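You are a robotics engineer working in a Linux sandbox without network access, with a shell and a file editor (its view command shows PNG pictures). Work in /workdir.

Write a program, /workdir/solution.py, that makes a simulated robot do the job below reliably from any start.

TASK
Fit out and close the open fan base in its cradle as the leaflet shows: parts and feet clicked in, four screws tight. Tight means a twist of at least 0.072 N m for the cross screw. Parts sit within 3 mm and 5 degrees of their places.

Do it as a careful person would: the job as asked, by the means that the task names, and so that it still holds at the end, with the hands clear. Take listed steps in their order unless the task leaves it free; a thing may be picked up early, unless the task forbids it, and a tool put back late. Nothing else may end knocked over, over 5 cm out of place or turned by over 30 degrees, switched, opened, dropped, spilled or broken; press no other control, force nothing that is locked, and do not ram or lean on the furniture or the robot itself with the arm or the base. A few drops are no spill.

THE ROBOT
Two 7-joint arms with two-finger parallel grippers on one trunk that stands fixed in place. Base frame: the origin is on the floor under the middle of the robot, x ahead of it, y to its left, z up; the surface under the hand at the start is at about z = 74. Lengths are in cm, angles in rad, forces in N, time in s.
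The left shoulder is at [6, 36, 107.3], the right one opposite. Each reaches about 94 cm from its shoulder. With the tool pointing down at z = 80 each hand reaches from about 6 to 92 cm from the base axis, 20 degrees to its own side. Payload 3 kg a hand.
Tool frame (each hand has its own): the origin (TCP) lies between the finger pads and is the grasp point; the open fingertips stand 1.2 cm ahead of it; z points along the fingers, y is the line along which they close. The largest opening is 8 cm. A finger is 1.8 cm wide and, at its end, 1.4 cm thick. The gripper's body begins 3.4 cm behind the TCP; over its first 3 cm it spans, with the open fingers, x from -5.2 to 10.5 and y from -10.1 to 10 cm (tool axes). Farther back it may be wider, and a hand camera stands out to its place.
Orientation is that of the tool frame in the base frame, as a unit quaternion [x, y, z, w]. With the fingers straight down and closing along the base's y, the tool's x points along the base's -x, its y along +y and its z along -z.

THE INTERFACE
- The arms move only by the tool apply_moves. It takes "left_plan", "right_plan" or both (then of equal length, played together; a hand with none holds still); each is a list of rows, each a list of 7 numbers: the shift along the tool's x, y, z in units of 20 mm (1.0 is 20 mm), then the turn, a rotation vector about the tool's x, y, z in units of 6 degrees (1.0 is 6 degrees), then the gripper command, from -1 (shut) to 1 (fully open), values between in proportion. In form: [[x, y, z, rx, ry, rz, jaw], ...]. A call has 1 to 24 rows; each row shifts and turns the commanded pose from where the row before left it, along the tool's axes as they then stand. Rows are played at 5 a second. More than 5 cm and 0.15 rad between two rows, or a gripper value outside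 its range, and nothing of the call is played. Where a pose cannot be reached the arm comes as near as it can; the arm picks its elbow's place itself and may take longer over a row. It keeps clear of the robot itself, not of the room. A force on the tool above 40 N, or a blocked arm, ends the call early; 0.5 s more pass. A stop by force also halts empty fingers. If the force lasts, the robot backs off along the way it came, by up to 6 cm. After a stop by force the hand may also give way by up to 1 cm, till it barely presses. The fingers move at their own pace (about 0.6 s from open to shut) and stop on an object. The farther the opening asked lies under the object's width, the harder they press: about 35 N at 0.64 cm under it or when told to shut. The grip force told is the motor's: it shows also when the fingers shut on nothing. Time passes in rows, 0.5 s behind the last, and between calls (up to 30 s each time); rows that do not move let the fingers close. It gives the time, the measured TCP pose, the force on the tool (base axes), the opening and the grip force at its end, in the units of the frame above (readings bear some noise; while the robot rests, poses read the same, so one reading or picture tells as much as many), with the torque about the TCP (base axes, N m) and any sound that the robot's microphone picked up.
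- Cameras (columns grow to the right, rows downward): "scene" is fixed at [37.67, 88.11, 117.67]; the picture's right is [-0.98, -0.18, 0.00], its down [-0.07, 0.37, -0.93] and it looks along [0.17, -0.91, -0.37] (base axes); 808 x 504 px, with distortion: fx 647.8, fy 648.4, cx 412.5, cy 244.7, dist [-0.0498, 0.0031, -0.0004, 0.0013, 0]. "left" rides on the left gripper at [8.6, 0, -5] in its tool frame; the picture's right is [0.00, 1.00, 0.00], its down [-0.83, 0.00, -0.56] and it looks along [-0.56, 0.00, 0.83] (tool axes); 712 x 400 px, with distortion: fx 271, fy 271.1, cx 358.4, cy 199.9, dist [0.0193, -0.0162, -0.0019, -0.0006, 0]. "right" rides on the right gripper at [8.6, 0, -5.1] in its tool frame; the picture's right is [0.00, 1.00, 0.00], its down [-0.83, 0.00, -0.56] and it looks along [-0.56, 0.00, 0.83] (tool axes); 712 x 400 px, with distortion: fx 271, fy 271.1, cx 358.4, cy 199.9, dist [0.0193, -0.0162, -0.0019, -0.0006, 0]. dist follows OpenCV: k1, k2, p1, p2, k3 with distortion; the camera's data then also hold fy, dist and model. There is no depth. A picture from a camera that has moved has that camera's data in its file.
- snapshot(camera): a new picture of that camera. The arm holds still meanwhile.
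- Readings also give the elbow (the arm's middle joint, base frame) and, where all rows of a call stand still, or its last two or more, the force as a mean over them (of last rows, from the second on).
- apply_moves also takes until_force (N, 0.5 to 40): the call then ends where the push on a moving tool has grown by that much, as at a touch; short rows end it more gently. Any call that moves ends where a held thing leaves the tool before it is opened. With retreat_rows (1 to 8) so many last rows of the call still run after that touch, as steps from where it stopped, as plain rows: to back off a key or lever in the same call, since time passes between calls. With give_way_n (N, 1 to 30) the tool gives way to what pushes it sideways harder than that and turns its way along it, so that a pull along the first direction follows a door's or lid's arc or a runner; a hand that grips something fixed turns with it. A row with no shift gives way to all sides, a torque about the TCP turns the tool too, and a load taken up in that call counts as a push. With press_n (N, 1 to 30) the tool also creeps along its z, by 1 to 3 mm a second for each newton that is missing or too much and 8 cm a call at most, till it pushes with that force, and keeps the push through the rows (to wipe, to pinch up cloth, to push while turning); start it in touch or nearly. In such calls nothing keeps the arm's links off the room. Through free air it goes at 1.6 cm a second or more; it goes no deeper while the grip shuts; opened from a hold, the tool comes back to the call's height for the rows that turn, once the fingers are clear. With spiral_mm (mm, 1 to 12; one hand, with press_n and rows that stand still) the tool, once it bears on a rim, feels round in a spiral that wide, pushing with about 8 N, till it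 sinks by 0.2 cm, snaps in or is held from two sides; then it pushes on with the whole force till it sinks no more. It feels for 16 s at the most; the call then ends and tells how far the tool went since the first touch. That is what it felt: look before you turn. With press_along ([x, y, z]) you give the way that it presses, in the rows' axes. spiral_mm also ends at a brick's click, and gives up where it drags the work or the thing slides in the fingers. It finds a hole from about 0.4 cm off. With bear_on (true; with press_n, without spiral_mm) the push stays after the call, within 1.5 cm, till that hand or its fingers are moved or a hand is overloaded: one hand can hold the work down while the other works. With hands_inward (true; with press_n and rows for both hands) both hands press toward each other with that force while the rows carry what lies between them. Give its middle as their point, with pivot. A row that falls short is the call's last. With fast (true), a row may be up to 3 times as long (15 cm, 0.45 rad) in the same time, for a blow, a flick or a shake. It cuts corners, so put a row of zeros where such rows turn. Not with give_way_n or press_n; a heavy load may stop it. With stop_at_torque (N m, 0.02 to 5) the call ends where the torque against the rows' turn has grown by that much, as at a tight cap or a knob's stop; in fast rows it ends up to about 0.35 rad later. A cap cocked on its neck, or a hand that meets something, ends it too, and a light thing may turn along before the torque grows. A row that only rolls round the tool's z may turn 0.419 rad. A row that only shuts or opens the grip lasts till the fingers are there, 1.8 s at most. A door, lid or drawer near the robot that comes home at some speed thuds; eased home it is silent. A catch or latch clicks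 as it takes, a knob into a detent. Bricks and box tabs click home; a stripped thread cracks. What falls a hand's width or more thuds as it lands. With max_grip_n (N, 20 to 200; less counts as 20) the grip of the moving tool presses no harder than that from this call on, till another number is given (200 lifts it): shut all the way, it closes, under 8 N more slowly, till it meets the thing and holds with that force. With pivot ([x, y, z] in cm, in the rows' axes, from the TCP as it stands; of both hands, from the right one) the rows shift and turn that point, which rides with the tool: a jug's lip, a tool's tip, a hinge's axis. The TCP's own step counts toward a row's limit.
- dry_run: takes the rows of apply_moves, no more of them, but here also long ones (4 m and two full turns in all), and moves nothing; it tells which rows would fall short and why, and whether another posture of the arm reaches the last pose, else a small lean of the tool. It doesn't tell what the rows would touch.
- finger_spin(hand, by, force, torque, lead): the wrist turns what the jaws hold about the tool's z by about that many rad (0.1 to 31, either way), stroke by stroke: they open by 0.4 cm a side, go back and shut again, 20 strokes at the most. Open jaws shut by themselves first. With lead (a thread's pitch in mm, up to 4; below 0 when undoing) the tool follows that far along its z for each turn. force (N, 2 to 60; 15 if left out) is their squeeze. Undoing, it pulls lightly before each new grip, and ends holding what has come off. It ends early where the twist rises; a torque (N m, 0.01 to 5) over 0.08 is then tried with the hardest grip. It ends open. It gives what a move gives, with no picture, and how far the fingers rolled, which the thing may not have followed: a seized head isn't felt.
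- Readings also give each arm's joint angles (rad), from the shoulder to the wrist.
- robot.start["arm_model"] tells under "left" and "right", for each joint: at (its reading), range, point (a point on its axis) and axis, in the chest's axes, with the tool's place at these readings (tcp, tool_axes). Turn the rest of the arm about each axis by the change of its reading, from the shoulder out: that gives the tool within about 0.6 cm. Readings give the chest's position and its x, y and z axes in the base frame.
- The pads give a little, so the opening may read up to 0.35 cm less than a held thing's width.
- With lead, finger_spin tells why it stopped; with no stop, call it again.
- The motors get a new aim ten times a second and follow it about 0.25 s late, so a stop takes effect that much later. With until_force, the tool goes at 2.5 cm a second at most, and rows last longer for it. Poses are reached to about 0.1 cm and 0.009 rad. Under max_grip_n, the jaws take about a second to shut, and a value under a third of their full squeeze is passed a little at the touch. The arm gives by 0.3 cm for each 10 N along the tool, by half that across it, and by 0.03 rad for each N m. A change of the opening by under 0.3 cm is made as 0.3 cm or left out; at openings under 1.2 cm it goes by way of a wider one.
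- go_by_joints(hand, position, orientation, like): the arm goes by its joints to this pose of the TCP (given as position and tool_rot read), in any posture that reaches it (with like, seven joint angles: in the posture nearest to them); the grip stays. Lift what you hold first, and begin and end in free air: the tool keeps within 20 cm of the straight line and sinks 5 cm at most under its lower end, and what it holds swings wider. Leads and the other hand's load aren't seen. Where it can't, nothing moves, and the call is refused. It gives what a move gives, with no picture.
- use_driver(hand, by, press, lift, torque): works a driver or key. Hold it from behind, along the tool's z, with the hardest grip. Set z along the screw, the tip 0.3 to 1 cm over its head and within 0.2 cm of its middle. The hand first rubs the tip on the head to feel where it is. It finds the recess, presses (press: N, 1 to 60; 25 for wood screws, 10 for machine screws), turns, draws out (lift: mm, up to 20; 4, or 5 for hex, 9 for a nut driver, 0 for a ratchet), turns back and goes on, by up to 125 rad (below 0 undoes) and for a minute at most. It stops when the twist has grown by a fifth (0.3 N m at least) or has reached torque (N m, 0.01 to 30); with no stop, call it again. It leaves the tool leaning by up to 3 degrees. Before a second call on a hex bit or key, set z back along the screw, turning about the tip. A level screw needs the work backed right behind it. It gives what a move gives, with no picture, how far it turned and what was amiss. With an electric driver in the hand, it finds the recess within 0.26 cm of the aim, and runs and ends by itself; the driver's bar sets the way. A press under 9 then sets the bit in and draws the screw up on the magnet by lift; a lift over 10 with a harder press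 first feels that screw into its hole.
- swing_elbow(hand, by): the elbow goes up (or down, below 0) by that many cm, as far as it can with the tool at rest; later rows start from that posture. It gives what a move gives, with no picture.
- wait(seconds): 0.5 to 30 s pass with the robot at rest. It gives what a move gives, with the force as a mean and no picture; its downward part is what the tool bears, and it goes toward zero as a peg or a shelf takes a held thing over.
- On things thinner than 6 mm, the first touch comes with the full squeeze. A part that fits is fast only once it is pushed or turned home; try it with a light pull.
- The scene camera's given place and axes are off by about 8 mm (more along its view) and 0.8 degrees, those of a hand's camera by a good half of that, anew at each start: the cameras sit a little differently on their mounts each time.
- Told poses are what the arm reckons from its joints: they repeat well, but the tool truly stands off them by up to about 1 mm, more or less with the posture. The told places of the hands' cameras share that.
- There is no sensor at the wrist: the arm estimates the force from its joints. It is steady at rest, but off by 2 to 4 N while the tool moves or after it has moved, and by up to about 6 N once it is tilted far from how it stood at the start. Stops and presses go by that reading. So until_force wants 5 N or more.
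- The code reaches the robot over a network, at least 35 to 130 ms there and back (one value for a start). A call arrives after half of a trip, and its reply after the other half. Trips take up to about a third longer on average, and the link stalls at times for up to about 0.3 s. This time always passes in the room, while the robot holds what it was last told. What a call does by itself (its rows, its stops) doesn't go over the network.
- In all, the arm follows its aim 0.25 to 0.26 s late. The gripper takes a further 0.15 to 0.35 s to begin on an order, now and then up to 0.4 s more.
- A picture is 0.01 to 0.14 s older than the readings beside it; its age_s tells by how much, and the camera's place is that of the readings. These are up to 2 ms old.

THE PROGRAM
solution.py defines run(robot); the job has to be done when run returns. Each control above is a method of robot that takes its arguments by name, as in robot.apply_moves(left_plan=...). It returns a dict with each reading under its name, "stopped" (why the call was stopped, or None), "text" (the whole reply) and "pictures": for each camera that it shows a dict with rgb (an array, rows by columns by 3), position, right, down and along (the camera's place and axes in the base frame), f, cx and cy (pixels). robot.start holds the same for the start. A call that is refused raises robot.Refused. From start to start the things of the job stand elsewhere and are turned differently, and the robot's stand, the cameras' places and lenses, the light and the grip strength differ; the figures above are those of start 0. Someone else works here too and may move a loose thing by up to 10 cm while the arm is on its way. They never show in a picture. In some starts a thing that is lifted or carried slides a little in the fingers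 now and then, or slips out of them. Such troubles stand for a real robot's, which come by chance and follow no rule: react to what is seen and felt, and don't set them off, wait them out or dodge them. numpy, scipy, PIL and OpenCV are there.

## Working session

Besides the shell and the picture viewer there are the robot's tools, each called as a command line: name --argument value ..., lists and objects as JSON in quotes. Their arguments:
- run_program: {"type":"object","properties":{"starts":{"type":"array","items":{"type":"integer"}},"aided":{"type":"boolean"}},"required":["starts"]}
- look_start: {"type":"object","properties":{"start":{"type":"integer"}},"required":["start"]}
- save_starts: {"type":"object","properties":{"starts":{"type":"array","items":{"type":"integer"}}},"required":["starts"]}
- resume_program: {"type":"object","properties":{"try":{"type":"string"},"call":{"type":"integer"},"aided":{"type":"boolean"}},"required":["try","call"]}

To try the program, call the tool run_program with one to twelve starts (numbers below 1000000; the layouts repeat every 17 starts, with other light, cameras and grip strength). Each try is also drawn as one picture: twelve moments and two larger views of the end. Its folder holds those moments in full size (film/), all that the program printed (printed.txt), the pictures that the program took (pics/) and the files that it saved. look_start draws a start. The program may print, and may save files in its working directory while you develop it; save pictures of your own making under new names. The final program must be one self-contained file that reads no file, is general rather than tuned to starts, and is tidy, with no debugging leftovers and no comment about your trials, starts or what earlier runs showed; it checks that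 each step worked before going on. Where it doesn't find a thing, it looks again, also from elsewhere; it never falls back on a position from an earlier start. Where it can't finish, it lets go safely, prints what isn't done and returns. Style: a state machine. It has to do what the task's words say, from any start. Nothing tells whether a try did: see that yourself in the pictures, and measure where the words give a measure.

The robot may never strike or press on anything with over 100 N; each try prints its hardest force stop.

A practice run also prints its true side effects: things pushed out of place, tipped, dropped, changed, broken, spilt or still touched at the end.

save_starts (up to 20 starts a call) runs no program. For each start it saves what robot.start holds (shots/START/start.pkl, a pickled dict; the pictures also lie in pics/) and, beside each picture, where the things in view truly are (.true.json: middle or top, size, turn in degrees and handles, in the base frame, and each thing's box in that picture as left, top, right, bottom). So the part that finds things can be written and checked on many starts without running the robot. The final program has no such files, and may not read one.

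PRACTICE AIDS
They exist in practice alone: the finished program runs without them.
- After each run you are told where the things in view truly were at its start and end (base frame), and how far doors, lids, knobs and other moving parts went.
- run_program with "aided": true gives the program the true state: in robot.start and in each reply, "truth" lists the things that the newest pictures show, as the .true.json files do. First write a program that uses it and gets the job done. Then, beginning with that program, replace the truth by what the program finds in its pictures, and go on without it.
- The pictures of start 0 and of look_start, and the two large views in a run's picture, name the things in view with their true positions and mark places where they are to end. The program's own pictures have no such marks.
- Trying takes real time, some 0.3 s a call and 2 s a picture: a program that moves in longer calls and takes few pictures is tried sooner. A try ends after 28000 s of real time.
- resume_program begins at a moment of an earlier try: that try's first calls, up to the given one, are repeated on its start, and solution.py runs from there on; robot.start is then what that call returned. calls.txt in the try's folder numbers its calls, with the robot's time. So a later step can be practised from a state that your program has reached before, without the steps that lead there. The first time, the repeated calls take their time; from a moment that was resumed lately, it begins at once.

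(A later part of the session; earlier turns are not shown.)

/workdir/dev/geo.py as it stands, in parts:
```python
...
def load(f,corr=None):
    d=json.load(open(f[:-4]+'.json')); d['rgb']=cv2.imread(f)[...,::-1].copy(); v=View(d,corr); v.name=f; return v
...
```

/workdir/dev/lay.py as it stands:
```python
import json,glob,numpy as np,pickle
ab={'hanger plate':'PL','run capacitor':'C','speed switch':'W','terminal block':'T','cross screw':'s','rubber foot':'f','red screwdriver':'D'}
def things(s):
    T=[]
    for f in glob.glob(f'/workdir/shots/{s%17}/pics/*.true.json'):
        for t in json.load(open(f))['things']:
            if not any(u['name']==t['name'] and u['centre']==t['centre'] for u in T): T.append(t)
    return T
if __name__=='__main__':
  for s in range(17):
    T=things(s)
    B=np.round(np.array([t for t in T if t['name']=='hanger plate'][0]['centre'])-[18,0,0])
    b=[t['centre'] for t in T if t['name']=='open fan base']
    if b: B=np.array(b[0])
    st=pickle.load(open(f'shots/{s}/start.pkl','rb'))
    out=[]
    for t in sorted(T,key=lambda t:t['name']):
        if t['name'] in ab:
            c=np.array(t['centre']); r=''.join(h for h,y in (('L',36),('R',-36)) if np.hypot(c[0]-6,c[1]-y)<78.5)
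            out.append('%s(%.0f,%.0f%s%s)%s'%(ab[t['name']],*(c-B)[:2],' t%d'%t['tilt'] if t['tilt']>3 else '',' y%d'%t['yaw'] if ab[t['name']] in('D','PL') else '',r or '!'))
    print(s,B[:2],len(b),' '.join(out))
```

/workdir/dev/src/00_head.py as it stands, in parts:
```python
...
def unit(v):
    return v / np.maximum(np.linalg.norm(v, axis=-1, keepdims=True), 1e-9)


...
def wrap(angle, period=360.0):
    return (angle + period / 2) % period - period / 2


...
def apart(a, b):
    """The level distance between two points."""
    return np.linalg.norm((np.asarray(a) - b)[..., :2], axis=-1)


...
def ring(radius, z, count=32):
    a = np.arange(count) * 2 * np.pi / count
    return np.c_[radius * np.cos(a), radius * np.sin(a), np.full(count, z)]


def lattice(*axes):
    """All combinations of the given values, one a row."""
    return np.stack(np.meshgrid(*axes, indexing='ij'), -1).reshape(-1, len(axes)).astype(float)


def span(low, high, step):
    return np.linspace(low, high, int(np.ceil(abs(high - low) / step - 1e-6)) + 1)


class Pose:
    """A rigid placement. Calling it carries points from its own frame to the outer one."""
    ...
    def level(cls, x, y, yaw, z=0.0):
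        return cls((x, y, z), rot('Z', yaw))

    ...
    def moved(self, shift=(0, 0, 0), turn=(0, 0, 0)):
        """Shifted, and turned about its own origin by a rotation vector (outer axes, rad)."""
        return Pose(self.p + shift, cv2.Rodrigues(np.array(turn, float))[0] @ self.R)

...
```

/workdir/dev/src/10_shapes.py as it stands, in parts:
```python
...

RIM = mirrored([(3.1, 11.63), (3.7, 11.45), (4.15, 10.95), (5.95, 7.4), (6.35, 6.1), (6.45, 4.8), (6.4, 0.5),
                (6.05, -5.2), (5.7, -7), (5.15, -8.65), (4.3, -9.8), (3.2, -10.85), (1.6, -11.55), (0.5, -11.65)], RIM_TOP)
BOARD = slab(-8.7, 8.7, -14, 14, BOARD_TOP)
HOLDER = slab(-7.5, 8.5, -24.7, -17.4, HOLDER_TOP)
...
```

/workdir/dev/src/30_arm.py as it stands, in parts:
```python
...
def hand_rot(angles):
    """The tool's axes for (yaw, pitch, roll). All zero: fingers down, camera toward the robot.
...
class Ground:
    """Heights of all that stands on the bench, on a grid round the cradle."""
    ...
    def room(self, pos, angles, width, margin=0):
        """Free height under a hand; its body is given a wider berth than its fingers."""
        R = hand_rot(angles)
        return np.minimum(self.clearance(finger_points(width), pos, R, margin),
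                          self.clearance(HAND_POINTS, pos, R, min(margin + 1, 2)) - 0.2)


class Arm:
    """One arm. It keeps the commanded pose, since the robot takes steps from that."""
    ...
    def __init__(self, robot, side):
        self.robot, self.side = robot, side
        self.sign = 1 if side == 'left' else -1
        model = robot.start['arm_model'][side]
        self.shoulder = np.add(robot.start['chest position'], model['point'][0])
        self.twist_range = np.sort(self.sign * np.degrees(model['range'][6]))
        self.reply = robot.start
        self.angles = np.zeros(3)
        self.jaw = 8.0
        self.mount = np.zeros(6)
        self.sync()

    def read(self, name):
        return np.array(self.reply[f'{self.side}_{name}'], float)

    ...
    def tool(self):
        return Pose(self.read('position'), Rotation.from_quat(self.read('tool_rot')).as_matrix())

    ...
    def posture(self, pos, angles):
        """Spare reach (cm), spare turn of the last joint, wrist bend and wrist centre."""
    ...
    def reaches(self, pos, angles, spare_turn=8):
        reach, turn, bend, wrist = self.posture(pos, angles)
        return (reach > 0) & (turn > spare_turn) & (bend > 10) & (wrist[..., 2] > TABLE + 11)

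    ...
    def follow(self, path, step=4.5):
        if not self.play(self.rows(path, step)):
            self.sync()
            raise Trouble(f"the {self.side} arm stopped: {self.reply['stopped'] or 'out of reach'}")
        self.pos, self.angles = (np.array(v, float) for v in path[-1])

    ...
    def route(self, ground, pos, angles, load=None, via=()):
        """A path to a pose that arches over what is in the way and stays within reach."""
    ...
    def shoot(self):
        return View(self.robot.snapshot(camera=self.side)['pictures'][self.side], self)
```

```bash
cd /workdir/dev && cat > src/20_see.py <<'EOF'

# ---------------------------------------------------------------------------------- seeing

def ramp(value, zero, one):
    return np.clip((value - zero) / (one - zero), 0, 1)


def hues(image):
    """Two measures of colour that do not depend on brightness: green over red, green over blue."""
    logs = np.log(image + 4)
    return logs[..., 1] - logs[..., 0], logs[..., 1] - logs[..., 2]


def sample(image, pixels, outside=0.0):
    flat = np.asarray(pixels, np.float32).reshape(-1, 2)
    padded = np.pad(flat, ((0, -len(flat) % 256), (0, 0))).reshape(-1, 256, 2)
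    values = cv2.remap(image, padded, None, cv2.INTER_LINEAR, borderValue=(outside,) * 4)
    return values.reshape(-1, *image.shape[2:])[:len(flat)].reshape(np.shape(pixels)[:-1] + image.shape[2:])


class View:
    """A picture from a hand's camera, balanced so that the green bench has its usual colour."""
    BENCH = np.array([75, 90, 70], np.float32)

    def __init__(self, picture, arm):
        self.arm, self.tool, self.width = arm, arm.tool, arm.width
        axes = np.column_stack([picture['right'], picture['down'], picture['along']])
        self.told = Pose(picture['position'], Rotation.from_matrix(axes).as_matrix())
        self.focal = np.array([picture['f'], picture.get('fy', picture['f'])])
        self.centre = np.array([picture['cx'], picture['cy']])
        self.dist = np.array(picture.get('dist', np.zeros(5)), float)
        raw = np.asarray(picture['rgb'], np.float32)
        small = cv2.resize(raw, None, fx=0.125, fy=0.125, interpolation=cv2.INTER_AREA)
        over_red, over_blue = hues(small)
        bench = small[(over_red > 0.1) & (over_blue > 0.08)]
        if len(bench) > 300:
            arm.gain = self.BENCH / np.median(bench, axis=0)
        self.image = raw * arm.gain
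        self.size = np.array(raw.shape[1::-1])
        self.cache = {}

    @property
    def camera(self):
        return self.told @ Pose().moved(self.arm.mount[:3], self.arm.mount[3:])

    def project(self, points):
        c = self.camera.inv()(points)
        depth = np.maximum(c[..., 2], 0.01)
        x, y = c[..., 0] / depth, c[..., 1] / depth
        k1, k2, p1, p2, k3 = self.dist
        r2 = np.minimum(x * x + y * y, 2.8)
        bulge = 1 + r2 * (k1 + r2 * (k2 + r2 * k3)) + np.clip(2 * p1 * y + 2 * p2 * x, -0.05, 0.05)
        return np.stack([x * bulge + p2 * r2, y * bulge + p1 * r2], -1) * self.focal + self.centre

    def scale(self, point):
        """Pixels to the cm at a point."""
        return self.focal[0] / max(self.camera.inv()(point)[2], 1)

    def cached(self, key, make):
        if key not in self.cache:
            self.cache[key] = make()
        return self.cache[key]

    def smooth(self, sigma):
        return self.cached(sigma, lambda: cv2.GaussianBlur(self.image, (0, 0), sigma))

    def tint(self, name):
        """For each pixel, from 0 to 1, how well it has the named colour."""
        def make():
            image = self.smooth(1.2)
            (u, v), light = hues(image), image.mean(-1)
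            return {'green': lambda: ramp(u, 0.05, 0.12) * ramp(v, 0.08, 0.16),
                    'brown': lambda: ramp(u, -0.1, -0.2) * ramp(v, 0.12, 0.2) * ramp(v, 0.65, 0.5),
                    'red': lambda: ramp(u, -0.35, -0.55) * ramp(v, 0.35, 0.2),
                    'yellow': lambda: ramp(v, 0.5, 0.8) * ramp(u, 0.12, 0.02) * ramp(u, -0.5, -0.35),
                    'black': lambda: ramp(u + v, 0.3, 0.18) * ramp(u, -0.25, -0.12) * ramp(light, 90, 65),
                    'pale': lambda: ramp(u, 0.11, 0.04) * ramp(u, -0.18, -0.1) * ramp(v, 0.38, 0.28) * ramp(light, 55, 80),
                    }[name]().astype(np.float32)
        return self.cached(name, make)

    def cover(self, solids, grow):
        """A mask that is 0 where convex solids stand in the picture, widened by some pixels."""
        mask = np.ones(self.size[::-1], np.float32)
        for points in solids:
            pixels = np.clip(self.project(points), -5000, 5000)
            cv2.fillConvexPoly(mask, cv2.convexHull(np.round(pixels).astype(np.int32)), 0)
        return cv2.erode(mask, np.ones((2 * grow + 1,) * 2, np.uint8), borderValue=0)

    @property
    def clear(self):
        """A mask of the pixels that the hand's own fingers leave free."""
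        def make():
            pad = lattice([-0.9, 0.9], [0, 1.5], [-0.7, 1.2])
            stem = np.vstack([lattice([-0.9, 0.9], [0.9, 1.6], [-0.6]), lattice([-1.1, 1.1], [1.7, 2.9], [-3.4])])
            return self.cover([self.tool((part + [0, self.width / 2, 0]) * [1, side, 1])
                               for part in (pad, stem) for side in (1, -1)], 4)
        return self.cached('clear', make)

    def sees(self, points):
        return sample(self.clear, self.project(points)) > 0.99


def match_colours(views, patches, poses):
    """The (x, y, yaw) at which patches (points, colour) show their colours best, and how well."""
    R = Rotation.from_euler('Z', poses[:, 2:], degrees=True).as_matrix()
    score = np.zeros(len(poses))
    for points, colour in patches:
        placed = points @ R.transpose(0, 2, 1) + (poses * [1, 1, 0])[:, None]
        hits, seen = 0, 0.2 * len(points)
        for view in views:
            pixels = view.project(placed)
            clear = sample(view.clear, pixels)
            hits, seen = hits + dot(sample(view.tint(colour), pixels), clear), seen + clear.sum(1)
        score += hits / seen / len(patches)
    return poses[score.argmax()], score.max()


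def search_colours(views, patches, centre, ranges):
    """match_colours from coarse to fine, within ranges of (x, y, yaw) round a centre."""
    for steps in ((1.5, 1.5, 10), (0.6, 0.6, 3), (0.2, 0.2, 1)):
        poses = centre + lattice(*(span(-r, r, s) for r, s in zip(ranges, steps)))
        (centre, score), ranges = match_colours(views, patches, poses), 1.2 * np.array(steps)
    return Pose.level(*centre), score


def find_cradle(views):
    patches = [(along_edge(RIM, 2.5, -0.6), 'pale'),
               (np.vstack([along_edge(BOARD, 2.5, -0.6), along_edge(HOLDER, 2.5, -0.6)]), 'brown'),
               (np.vstack([along_edge(BOARD, 2.5, 1.0), along_edge(HOLDER, 2.5, 1.0)]), 'green')]
    return search_colours(views, patches, np.array([60.0, 0, 0]), (18, 27, 30))

EOF
python - <<'EOF'
import re
s=open('src/10_shapes.py').read()
s=s.replace('''RIM = mirrored''','''def along_edge(polygon, step, outward=0.0):
    """Evenly spaced points along a level convex polygon, moved outward by some distance."""
    closed = np.vstack([polygon, polygon[:1]])
    lengths = np.r_[0, np.cumsum(np.linalg.norm(np.diff(closed, axis=0), axis=1))]
    marks = np.arange(step / 2, lengths[-1], step)
    points = np.column_stack([np.interp(marks, lengths, c) for c in closed.T])
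    normals = unit(np.cross(np.diff(closed, axis=0), UP))[np.searchsorted(lengths, marks) - 1]
    return points + outward * normals * np.sign(dot(normals, points - polygon.mean(0)))[:, None]


RIM = mirrored''',1)
open('src/10_shapes.py','w').write(s)
s=open('src/30_arm.py').read()
s=s.replace("        self.mount = np.zeros(6)\n","        self.mount = np.zeros(6)               # how the camera sits off its told place: shift, turn\n        self.gain = np.ones(3, np.float32)     # the camera's colour balance\n")
open('src/30_arm.py','w').write(s)
EOF
cat > off.py <<'EOF'
import glob,pickle,numpy as np,types,json,cv2,time,sys,os
for f in sorted(glob.glob('/workdir/dev/src/*.py')): exec(compile(open(f).read(),f,'exec'))
from lay import things
np.set_printoptions(precision=2,suppress=True,linewidth=200)
def save(f,img): cv2.imwrite(f,np.ascontiguousarray(np.clip(img,0,255).astype(np.uint8)[...,::-1]))
def tile(ims,cols,f='/tmp/a.png'):
    h=max(i.shape[0] for i in ims); w=max(i.shape[1] for i in ims)
    out=np.zeros((h*-(-len(ims)//cols),w*cols,3),np.uint8)
    for k,i in enumerate(ims): out[k//cols*h:k//cols*h+i.shape[0],k%cols*w:k%cols*w+i.shape[1]]=np.clip(i,0,255)
    save(f,out)
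def start_views(s):
    rb=types.SimpleNamespace(start=pickle.load(open(f'/workdir/shots/{s}/start.pkl','rb')))
    A={h:Arm(rb,h) for h in('left','right')}
    return A,[View(rb.start['pictures'][h],A[h]) for h in A]
EOF
python - <<'EOF'
from off import *
for s in range(17):
    A,V=start_views(s); t=time.time(); P,sc=find_cradle(V)
    print(s,P.p,round(P.yaw,1),round(sc,2),[t['centre'] for t in things(s) if t['name']=='open fan base'],round(time.time()-t,1))
EOF
```

```text
0 [59.28 11.46  0.  ] -0.9 0.78 [[59.0, 11.0, 77.5]] 0.2
1 [59.1 -9.   0. ] 0.0 0.66 [] 0.2
2 [63.36 -8.64  0.  ] -0.9 0.69 [[64.0, -9.0, 77.5]] 0.2
3 [59.1   1.26  0.  ] 0.0 0.75 [[59.0, 1.0, 77.5]] 0.2
4 [58.92  1.26  0.  ] 0.0 0.76 [] 0.2
5 [58.74 -9.18  0.  ] 0.9 0.71 [[59.0, -9.0, 77.5]] 0.2
6 [58.5 -8.4  0. ] -0.9 0.74 [] 0.2
7 [59.4  0.9  0. ] 0.0 0.72 [] 0.2
8 [63.9  -4.08  0.  ] -0.9 0.66 [[64.0, -4.0, 77.5]] 0.2
9 [64.14 -3.6   0.  ] 0.0 0.73 [] 0.2
10 [59.28  0.9   0.  ] -0.9 0.72 [[59.0, 1.0, 77.5]] 0.2
11 [65.1  10.86  0.  ] 0.0 0.63 [[64.0, 11.0, 77.5]] 0.2
12 [58.5  -4.26  0.  ] 0.0 0.72 [] 0.2
13 [58.5  1.5  0. ] 0.9 0.74 [[59.0, 1.0, 77.5]] 0.2
14 [59.1   1.08  0.  ] 0.0 0.76 [] 0.2
15 [58.86 -4.38  0.  ] -0.9 0.66 [] 0.2
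16 [58.5   1.08  0.  ] 0.9 0.72 [[59.0, 1.0, 77.5]] 0.2
```

```bash
cd /workdir/dev && cat > src/40_plan.py <<'EOF'

# ---------------------------------------------------------------------------------- planning

CAMERA = Pose((8.6, 0, -5), np.column_stack([(0, 1, 0), (-0.829, 0, -0.559), (-0.559, 0, 0.829)]))

# Camera stations round the cradle: x, y, height above the bench, the hand's yaw and pitch.
TOURS = {'left': [(-22, 13, 27, 0, -15), (-12, 1, 22, 0, 0), (1, 2, 27, 55, -8),
                  (0, 13, 22, -90, -10), (16, 9, 23, -180, -25), (4, 0, 20, -180, -30)],
         'right': [(-22, -17, 27, 0, -15), (-12, -6, 22, 0, 0), (3, -14, 27, -65, -12),
                   (0, -17, 22, 90, -10), (16, -11, 23, 180, -25), (4, -4, 20, 180, -30)]}

# Where a thing stands in close looks: degrees right and down in the picture, and its distance.
CLOSE_LOOKS = np.array([(0, -23, 12), (30, 2, 14), (-30, 2, 14)], float)


def within_reach(arm, pos, angles):
    """The position, drawn toward the shoulder as far as need be."""
    for _ in range(3):
        pos = pos - unit((pos - arm.shoulder) * [1, 1, 0]) * max(0, -arm.posture(pos, angles)[0])
    return pos


def station(arm, frame, x, y, height, yaw, pitch):
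    angles = np.array([frame.yaw + yaw, pitch, 0])
    return within_reach(arm, frame([x, y, TABLE + height]) - hand_rot(angles) @ CAMERA.p, angles), angles


def plan_looks(arm, ground, point, avoid_yaws=()):
    """Hand poses for close looks at a point from several sides: (cost, positions, angles)."""
    angles = lattice(span(-240, 240, 15), [0, -15, -30], [0])
    R = hand_rot(angles)[:, None]
    rays = R @ CAMERA.R @ unit(np.c_[np.tan(np.radians(CLOSE_LOOKS[:, :2])), np.ones(3)])[..., None]
    rays = rays[..., 0]
    pos = point - rays * CLOSE_LOOKS[:, 2:] - R @ CAMERA.p
    cost = np.abs(angles[:, 0] - arm.angles[0]) / 120 - angles[:, 1] / 30
    for i in range(len(CLOSE_LOOKS)):
        for _ in range(3):
            back = np.maximum(0, 1 - ground.room(pos[:, i], angles, 8, 2)) / -rays[:, i, 2]
            pos[:, i] -= rays[:, i] * back[:, None]
            cost += back / 3
        sight = point - rays[:, i, None] * span(2, 10, 0.5)[:, None]
        cost += 3 * (ground.gap(sight - UP, 1).min(1) < 0)
        cost += 1000 * ~(arm.reaches(pos[:, i], angles) & (ground.room(pos[:, i], angles, 8, 2) > 0.5))
    for yaw in avoid_yaws:
        cost += 6 * (np.abs(wrap(angles[:, 0] - yaw)) < 80)
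    best = cost.argmin()
    return cost[best], pos[best], angles[best]

EOF
cat > rec.py <<'EOF'

# ---- dev recorder
import pickle as _pk
_LOG=[]; TAG=['']
_shoot=Arm.shoot
def _rec(self):
    v=_shoot(self)
    _LOG.append(dict(side=self.side,tag=TAG[0],reply={k:x for k,x in self.reply.items() if k not in('pictures','text','arm_model')},mount=self.mount.copy(),told=v.told.p,jaw=self.jaw))
    _pk.dump(_LOG,open('views.pkl','wb')); return v
Arm.shoot=_rec
EOF
python - <<'EOF'
from lay import *
L={s:[(t['name'],t['centre']) for t in things(s) if t['name'] in ab] for s in range(17)}
open('e10.py','w').write('LAY=%r\n'%L+'''
def run(robot):
    A={h:Arm(robot,h) for h in('left','right')}
    C,sc=find_cradle([View(robot.start['pictures'][h],A[h]) for h in A])
    cap=[t['centre'] for t in robot.start['truth'] if t['name']=='run capacitor'][0]
    T=min(LAY.values(),key=lambda l:apart([c for n,c in l if n=='run capacitor'][0],np.array(cap)))
    G=Ground(C,[ring(2,77.2)+[c[0],c[1],0] for n,c in T])
    todo={h:[] for h in A}
    for n,c in T:
        if n!='hanger plate': todo[min(A,key=lambda h:apart(c,A[h].shoulder))].append((n,np.array(c)))
    park=lambda a:a.follow(a.route(G,np.array([38,a.sign*50,108.]),np.zeros(3)))
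    park(A['right'])
    for h,a in A.items():
        TAG[0]='tour'
        for st in TOURS[h]:
            try: a.follow(a.route(G,*station(a,C,*st))); a.shoot()
            except Trouble as e: print(st,e,a.reply['text'][-200:])
        for n,c in sorted(todo[h],key=lambda t:-t[1][0]):
            cost,P,ang=plan_looks(a,G,c); TAG[0]=(n,c)
            if cost>500: print('no look',n,c); continue
            try:
                for p in P: a.follow(a.route(G,p+(6*UP if 'driver' in n else 0),ang)); a.shoot()
            except Trouble as e: print(n,e,a.reply['text'][-200:])
            if a.read('elbow')[2]<112: print(n,c,ang,a.read('elbow'))
        if h=='left': park(a)
''')
EOF
cat src/*.py rec.py e10.py > ../solution.py
```

```text
(no output)
```

run_program --starts '[1,3,4,11]' --aided true

```text
start 1: the program ran to its end; ended at 111 s after 92 calls; force stops 0; side effects: none; picture: runs/020_start1/film.png
truly, at the start (base frame, cm): hanger plate middle [76.7, -7.1, 74.6], turned -91.0 degrees; run capacitor middle [67.0, 9.9, 74.9], turned -90.0 degrees; speed switch middle [49.8, 14.7, 75.0], turned -2.0 degrees; terminal block middle [44.1, 6.5, 74.9], turned -25.0 degrees; cross screw middle [49.3, -1.3, 74.8], turned 40.0 degrees; cross screw middle [73.3, -26.0, 74.8], turned 65.0 degrees; cross screw middle [81.1, -5.2, 74.9], turned 117.0 degrees; cross screw middle [77.9, -0.8, 74.9], turned -123.0 degrees; rubber foot middle [71.2, -14.5, 75.0], turned -143.0 degrees; rubber foot middle [49.1, -18.1, 74.9], turned 90.0 degrees; rubber foot middle [43.9, -27.0, 75.0], turned -114.0 degrees; solder tube middle [61.0, 32.4, 87.2], turned -90.0 degrees; fuse tube middle [61.0, 39.2, 86.2], turned -90.0 degrees; round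 capacitor middle [61.0, 46.0, 86.9], turned -90.0 degrees; red screwdriver middle [62.1, -39.3, 75.5], turned 13.0 degrees; oil bottle middle [61.0, 52.8, 89.0], turned -90.0 degrees
truly, at the end (base frame, cm): hanger plate middle [76.7, -7.1, 74.6], turned -91.0 degrees; run capacitor middle [67.0, 9.9, 74.9], turned -90.0 degrees; speed switch middle [49.8, 14.7, 75.0], turned -2.0 degrees; terminal block middle [44.1, 6.5, 74.9], turned -25.0 degrees; cross screw middle [49.3, -1.3, 74.8], turned 40.0 degrees; cross screw middle [73.3, -26.0, 74.8], turned 65.0 degrees; cross screw middle [81.1, -5.2, 74.9], turned 117.0 degrees; cross screw middle [77.9, -0.8, 74.9], turned -123.0 degrees; rubber foot middle [71.2, -14.5, 75.0], turned -143.0 degrees; rubber foot middle [49.1, -18.1, 74.9], turned 90.0 degrees; rubber foot middle [37.7, -30.3, 74.9], turned -61.0 degrees; red screwdriver middle [62.1, -39.3, 75.5], turned 13.0 degrees; checked towel middle [41.1, 59.5, 83.6], its own corners [[27.0, 41.7, 83.6], [55.0, 41.8, 83.6], [54.3, 77.2, 83.6], [27.4, 77.4, 83.6]], 99% lying open; open fan base middle [59.0, -9.0, 77.5], turned -90.0 degrees; oil bottle middle [61.0, 52.8, 89.0], turned -90.0 degrees; round capacitor middle [61.0, 46.0, 86.9], turned -90.0 degrees

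start 3: the program ran to its end; ended at 107 s after 92 calls; force stops 0; side effects: none; picture: runs/020_start3/film.png
truly, at the start (base frame, cm): hanger plate middle [77.2, 1.0, 74.6], turned -88.0 degrees; run capacitor middle [49.4, 23.2, 74.9], turned -66.0 degrees; speed switch middle [43.5, 14.4, 75.0], turned -166.0 degrees; terminal block middle [60.3, 19.2, 74.9], turned 118.0 degrees; cross screw middle [73.2, 3.4, 74.9], turned -87.0 degrees; cross screw middle [72.6, -11.8, 74.8], turned -178.0 degrees; cross screw middle [45.4, -2.3, 74.8], turned 74.0 degrees; cross screw middle [75.3, 11.4, 74.9], turned -91.0 degrees; rubber foot middle [59.6, -14.8, 74.9], turned 0.0 degrees; rubber foot middle [69.1, -14.4, 74.9], turned 93.0 degrees; rubber foot middle [48.5, -13.6, 75.0], turned -135.0 degrees; solder tube middle [61.0, 42.4, 87.2], turned -90.0 degrees; open fan base middle [59.0, 1.0, 77.5], turned -90.0 degrees; red screwdriver middle [66.6, -28.9, 75.5], turned 31.0 degrees; sleeve bush middle [58.5, -41.5, 74.7], turned -90.0 degrees; felt ring middle [52.5, -41.5, 74.7], turned -90.0 degrees
truly, at the end (base frame, cm): hanger plate middle [77.2, 1.0, 74.6], turned -88.0 degrees; run capacitor middle [49.4, 23.2, 74.9], turned -66.0 degrees; speed switch middle [43.5, 14.4, 75.0], turned -166.0 degrees; terminal block middle [60.3, 19.2, 74.9], turned 118.0 degrees; cross screw middle [73.2, 3.4, 74.9], turned -87.0 degrees; cross screw middle [72.6, -11.8, 74.8], turned -178.0 degrees; cross screw middle [45.4, -2.3, 74.8], turned 74.0 degrees; cross screw middle [75.3, 11.4, 74.9], turned -91.0 degrees; rubber foot middle [69.1, -14.4, 74.9], turned 93.0 degrees; rubber foot middle [48.5, -13.6, 75.0], turned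 -135.0 degrees; open fan base middle [59.0, 1.0, 77.5], turned -90.0 degrees; red screwdriver middle [66.6, -28.9, 75.5], turned 31.0 degrees; fuse tube middle [61.0, 49.2, 86.2], turned -90.0 degrees; solder tube middle [61.0, 42.4, 87.2], turned -90.0 degrees; felt ring middle [52.5, -41.5, 74.7], turned -90.0 degrees; sleeve bush middle [58.5, -41.5, 74.7], turned -90.0 degrees

start 4: the program ran to its end; ended at 113 s after 92 calls; force stops 0; side effects: none; picture: runs/020_start4/film.png
truly, at the start (base frame, cm): hanger plate middle [77.2, 1.0, 74.6], turned -88.0 degrees; run capacitor middle [41.6, -8.4, 74.9], turned 157.0 degrees; speed switch middle [42.1, 19.4, 75.0], turned 78.0 degrees; terminal block middle [54.7, 26.2, 74.9], turned -119.0 degrees; cross screw middle [43.7, -1.6, 74.8], turned -75.0 degrees; cross screw middle [78.1, -15.8, 74.8], turned -125.0 degrees; cross screw middle [60.5, -13.9, 74.3], turned 10.0 degrees; cross screw middle [78.2, 3.5, 74.9], turned -76.0 degrees; rubber foot middle [54.3, -15.2, 75.2], turned 135.0 degrees; rubber foot middle [46.6, -8.1, 74.9], turned -164.0 degrees; rubber foot middle [69.9, -16.2, 75.0], turned -104.0 degrees; sleeve bush middle [58.5, -41.5, 74.7], turned -90.0 degrees; shaft spacer middle [64.5, -41.5, 74.6], turned -90.0 degrees; felt ring middle [52.5, -41.5, 74.7], turned -90.0 degrees; black bush cover middle [71.0, -41.5, 75.0], turned 90.0 degrees; red screwdriver middle [74.0, -29.9, 75.5], turned -10.0 degrees
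truly, at the end (base frame, cm): hanger plate middle [77.2, 1.0, 74.6], turned -88.0 degrees; run capacitor middle [41.6, -8.4, 74.9], turned 157.0 degrees; speed switch middle [42.1, 19.4, 75.0], turned 78.0 degrees; terminal block middle [54.7, 26.2, 74.9], turned -119.0 degrees; cross screw middle [43.7, -1.6, 74.8], turned -75.0 degrees; cross screw middle [78.1, -15.8, 74.8], turned -125.0 degrees; cross screw middle [60.5, -13.9, 74.3], turned 10.0 degrees; cross screw middle [78.2, 3.5, 74.9], turned -76.0 degrees; rubber foot middle [54.3, -15.2, 75.2], turned 135.0 degrees; rubber foot middle [46.6, -8.1, 74.9], turned -164.0 degrees; rubber foot middle [69.9, -16.2, 75.0], turned -104.0 degrees; open fan base middle [59.0, 1.0, 77.5], turned -90.0 degrees; checked towel middle [41.1, 69.5, 83.6], its own corners [[27.0, 51.7, 83.6], [55.0, 51.8, 83.6], [54.3, 87.2, 83.6], [27.4, 87.4, 83.6]], 99% lying open; fuse tube middle [61.0, 49.2, 86.2], turned -90.0 degrees; solder tube middle [61.0, 42.4, 87.2], turned -90.0 degrees; red screwdriver middle [74.0, -29.9, 75.5], turned -10.0 degrees

start 11: the program ran to its end; ended at 115 s after 92 calls; force stops 0; side effects: none; picture: runs/020_start11/film.png
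truly, at the start (base frame, cm): hanger plate middle [82.3, 11.4, 74.6], turned -89.0 degrees; run capacitor middle [49.7, 9.5, 74.9], turned -60.0 degrees; speed switch middle [63.2, 31.8, 75.0], turned 169.0 degrees; terminal block middle [51.3, 30.3, 74.9], turned 113.0 degrees; cross screw middle [76.4, 10.7, 74.9], turned -48.0 degrees; cross screw middle [48.2, -5.0, 74.8], turned 36.0 degrees; cross screw middle [53.8, -9.0, 74.8], turned -122.0 degrees; cross screw middle [87.0, 7.4, 74.9], turned -128.0 degrees; rubber foot middle [63.4, -16.8, 74.9], turned -102.0 degrees; rubber foot middle [79.3, 7.1, 75.1], turned 52.0 degrees; rubber foot middle [81.4, -9.2, 75.0], turned 72.0 degrees; open fan base middle [64.0, 11.0, 77.5], turned -90.0 degrees; solder tube middle [66.0, 52.4, 87.2], turned -90.0 degrees; red screwdriver middle [68.9, -22.5, 75.5], turned -20.0 degrees; felt ring middle [57.5, -31.5, 74.7], turned -90.0 degrees; sleeve bush middle [63.5, -31.5, 74.7], turned -90.0 degrees
truly, at the end (base frame, cm): hanger plate middle [82.3, 11.4, 74.6], turned -89.0 degrees; run capacitor middle [49.7, 9.5, 74.9], turned -60.0 degrees; speed switch middle [63.2, 31.8, 75.0], turned 169.0 degrees; cross screw middle [76.4, 10.7, 74.9], turned -48.0 degrees; cross screw middle [48.2, -5.0, 74.8], turned 36.0 degrees; cross screw middle [53.8, -9.0, 74.8], turned -122.0 degrees; cross screw middle [87.0, 7.4, 74.9], turned -128.0 degrees; rubber foot middle [63.4, -16.8, 74.9], turned -102.0 degrees; rubber foot middle [79.3, 7.1, 75.1], turned 52.0 degrees; rubber foot middle [81.4, -9.2, 75.0], turned 72.0 degrees; felt ring middle [57.5, -31.5, 74.7], turned -90.0 degrees; red screwdriver middle [68.9, -22.5, 75.5], turned -20.0 degrees; sleeve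 bush middle [63.5, -31.5, 74.7], turned -90.0 degrees; open fan base middle [64.0, 11.0, 77.5], turned -90.0 degrees; shaft spacer middle [69.5, -31.5, 74.6], turned -90.0 degrees; studded end shield middle [60.0, -42.0, 78.1], turned -84.0 degrees
cross screw [87.   7.4 74.9] [-180.  -30.    0.] [ 36.59  24.7  108.89]
rubber foot [79.3  7.1 75.1] [-195.    0.    0.] [ 36.89  26.1  110.91]
rubber foot [81.4 -9.2 75. ] [195.   0.   0.] [ 38.21 -32.49 111.2 ]
```

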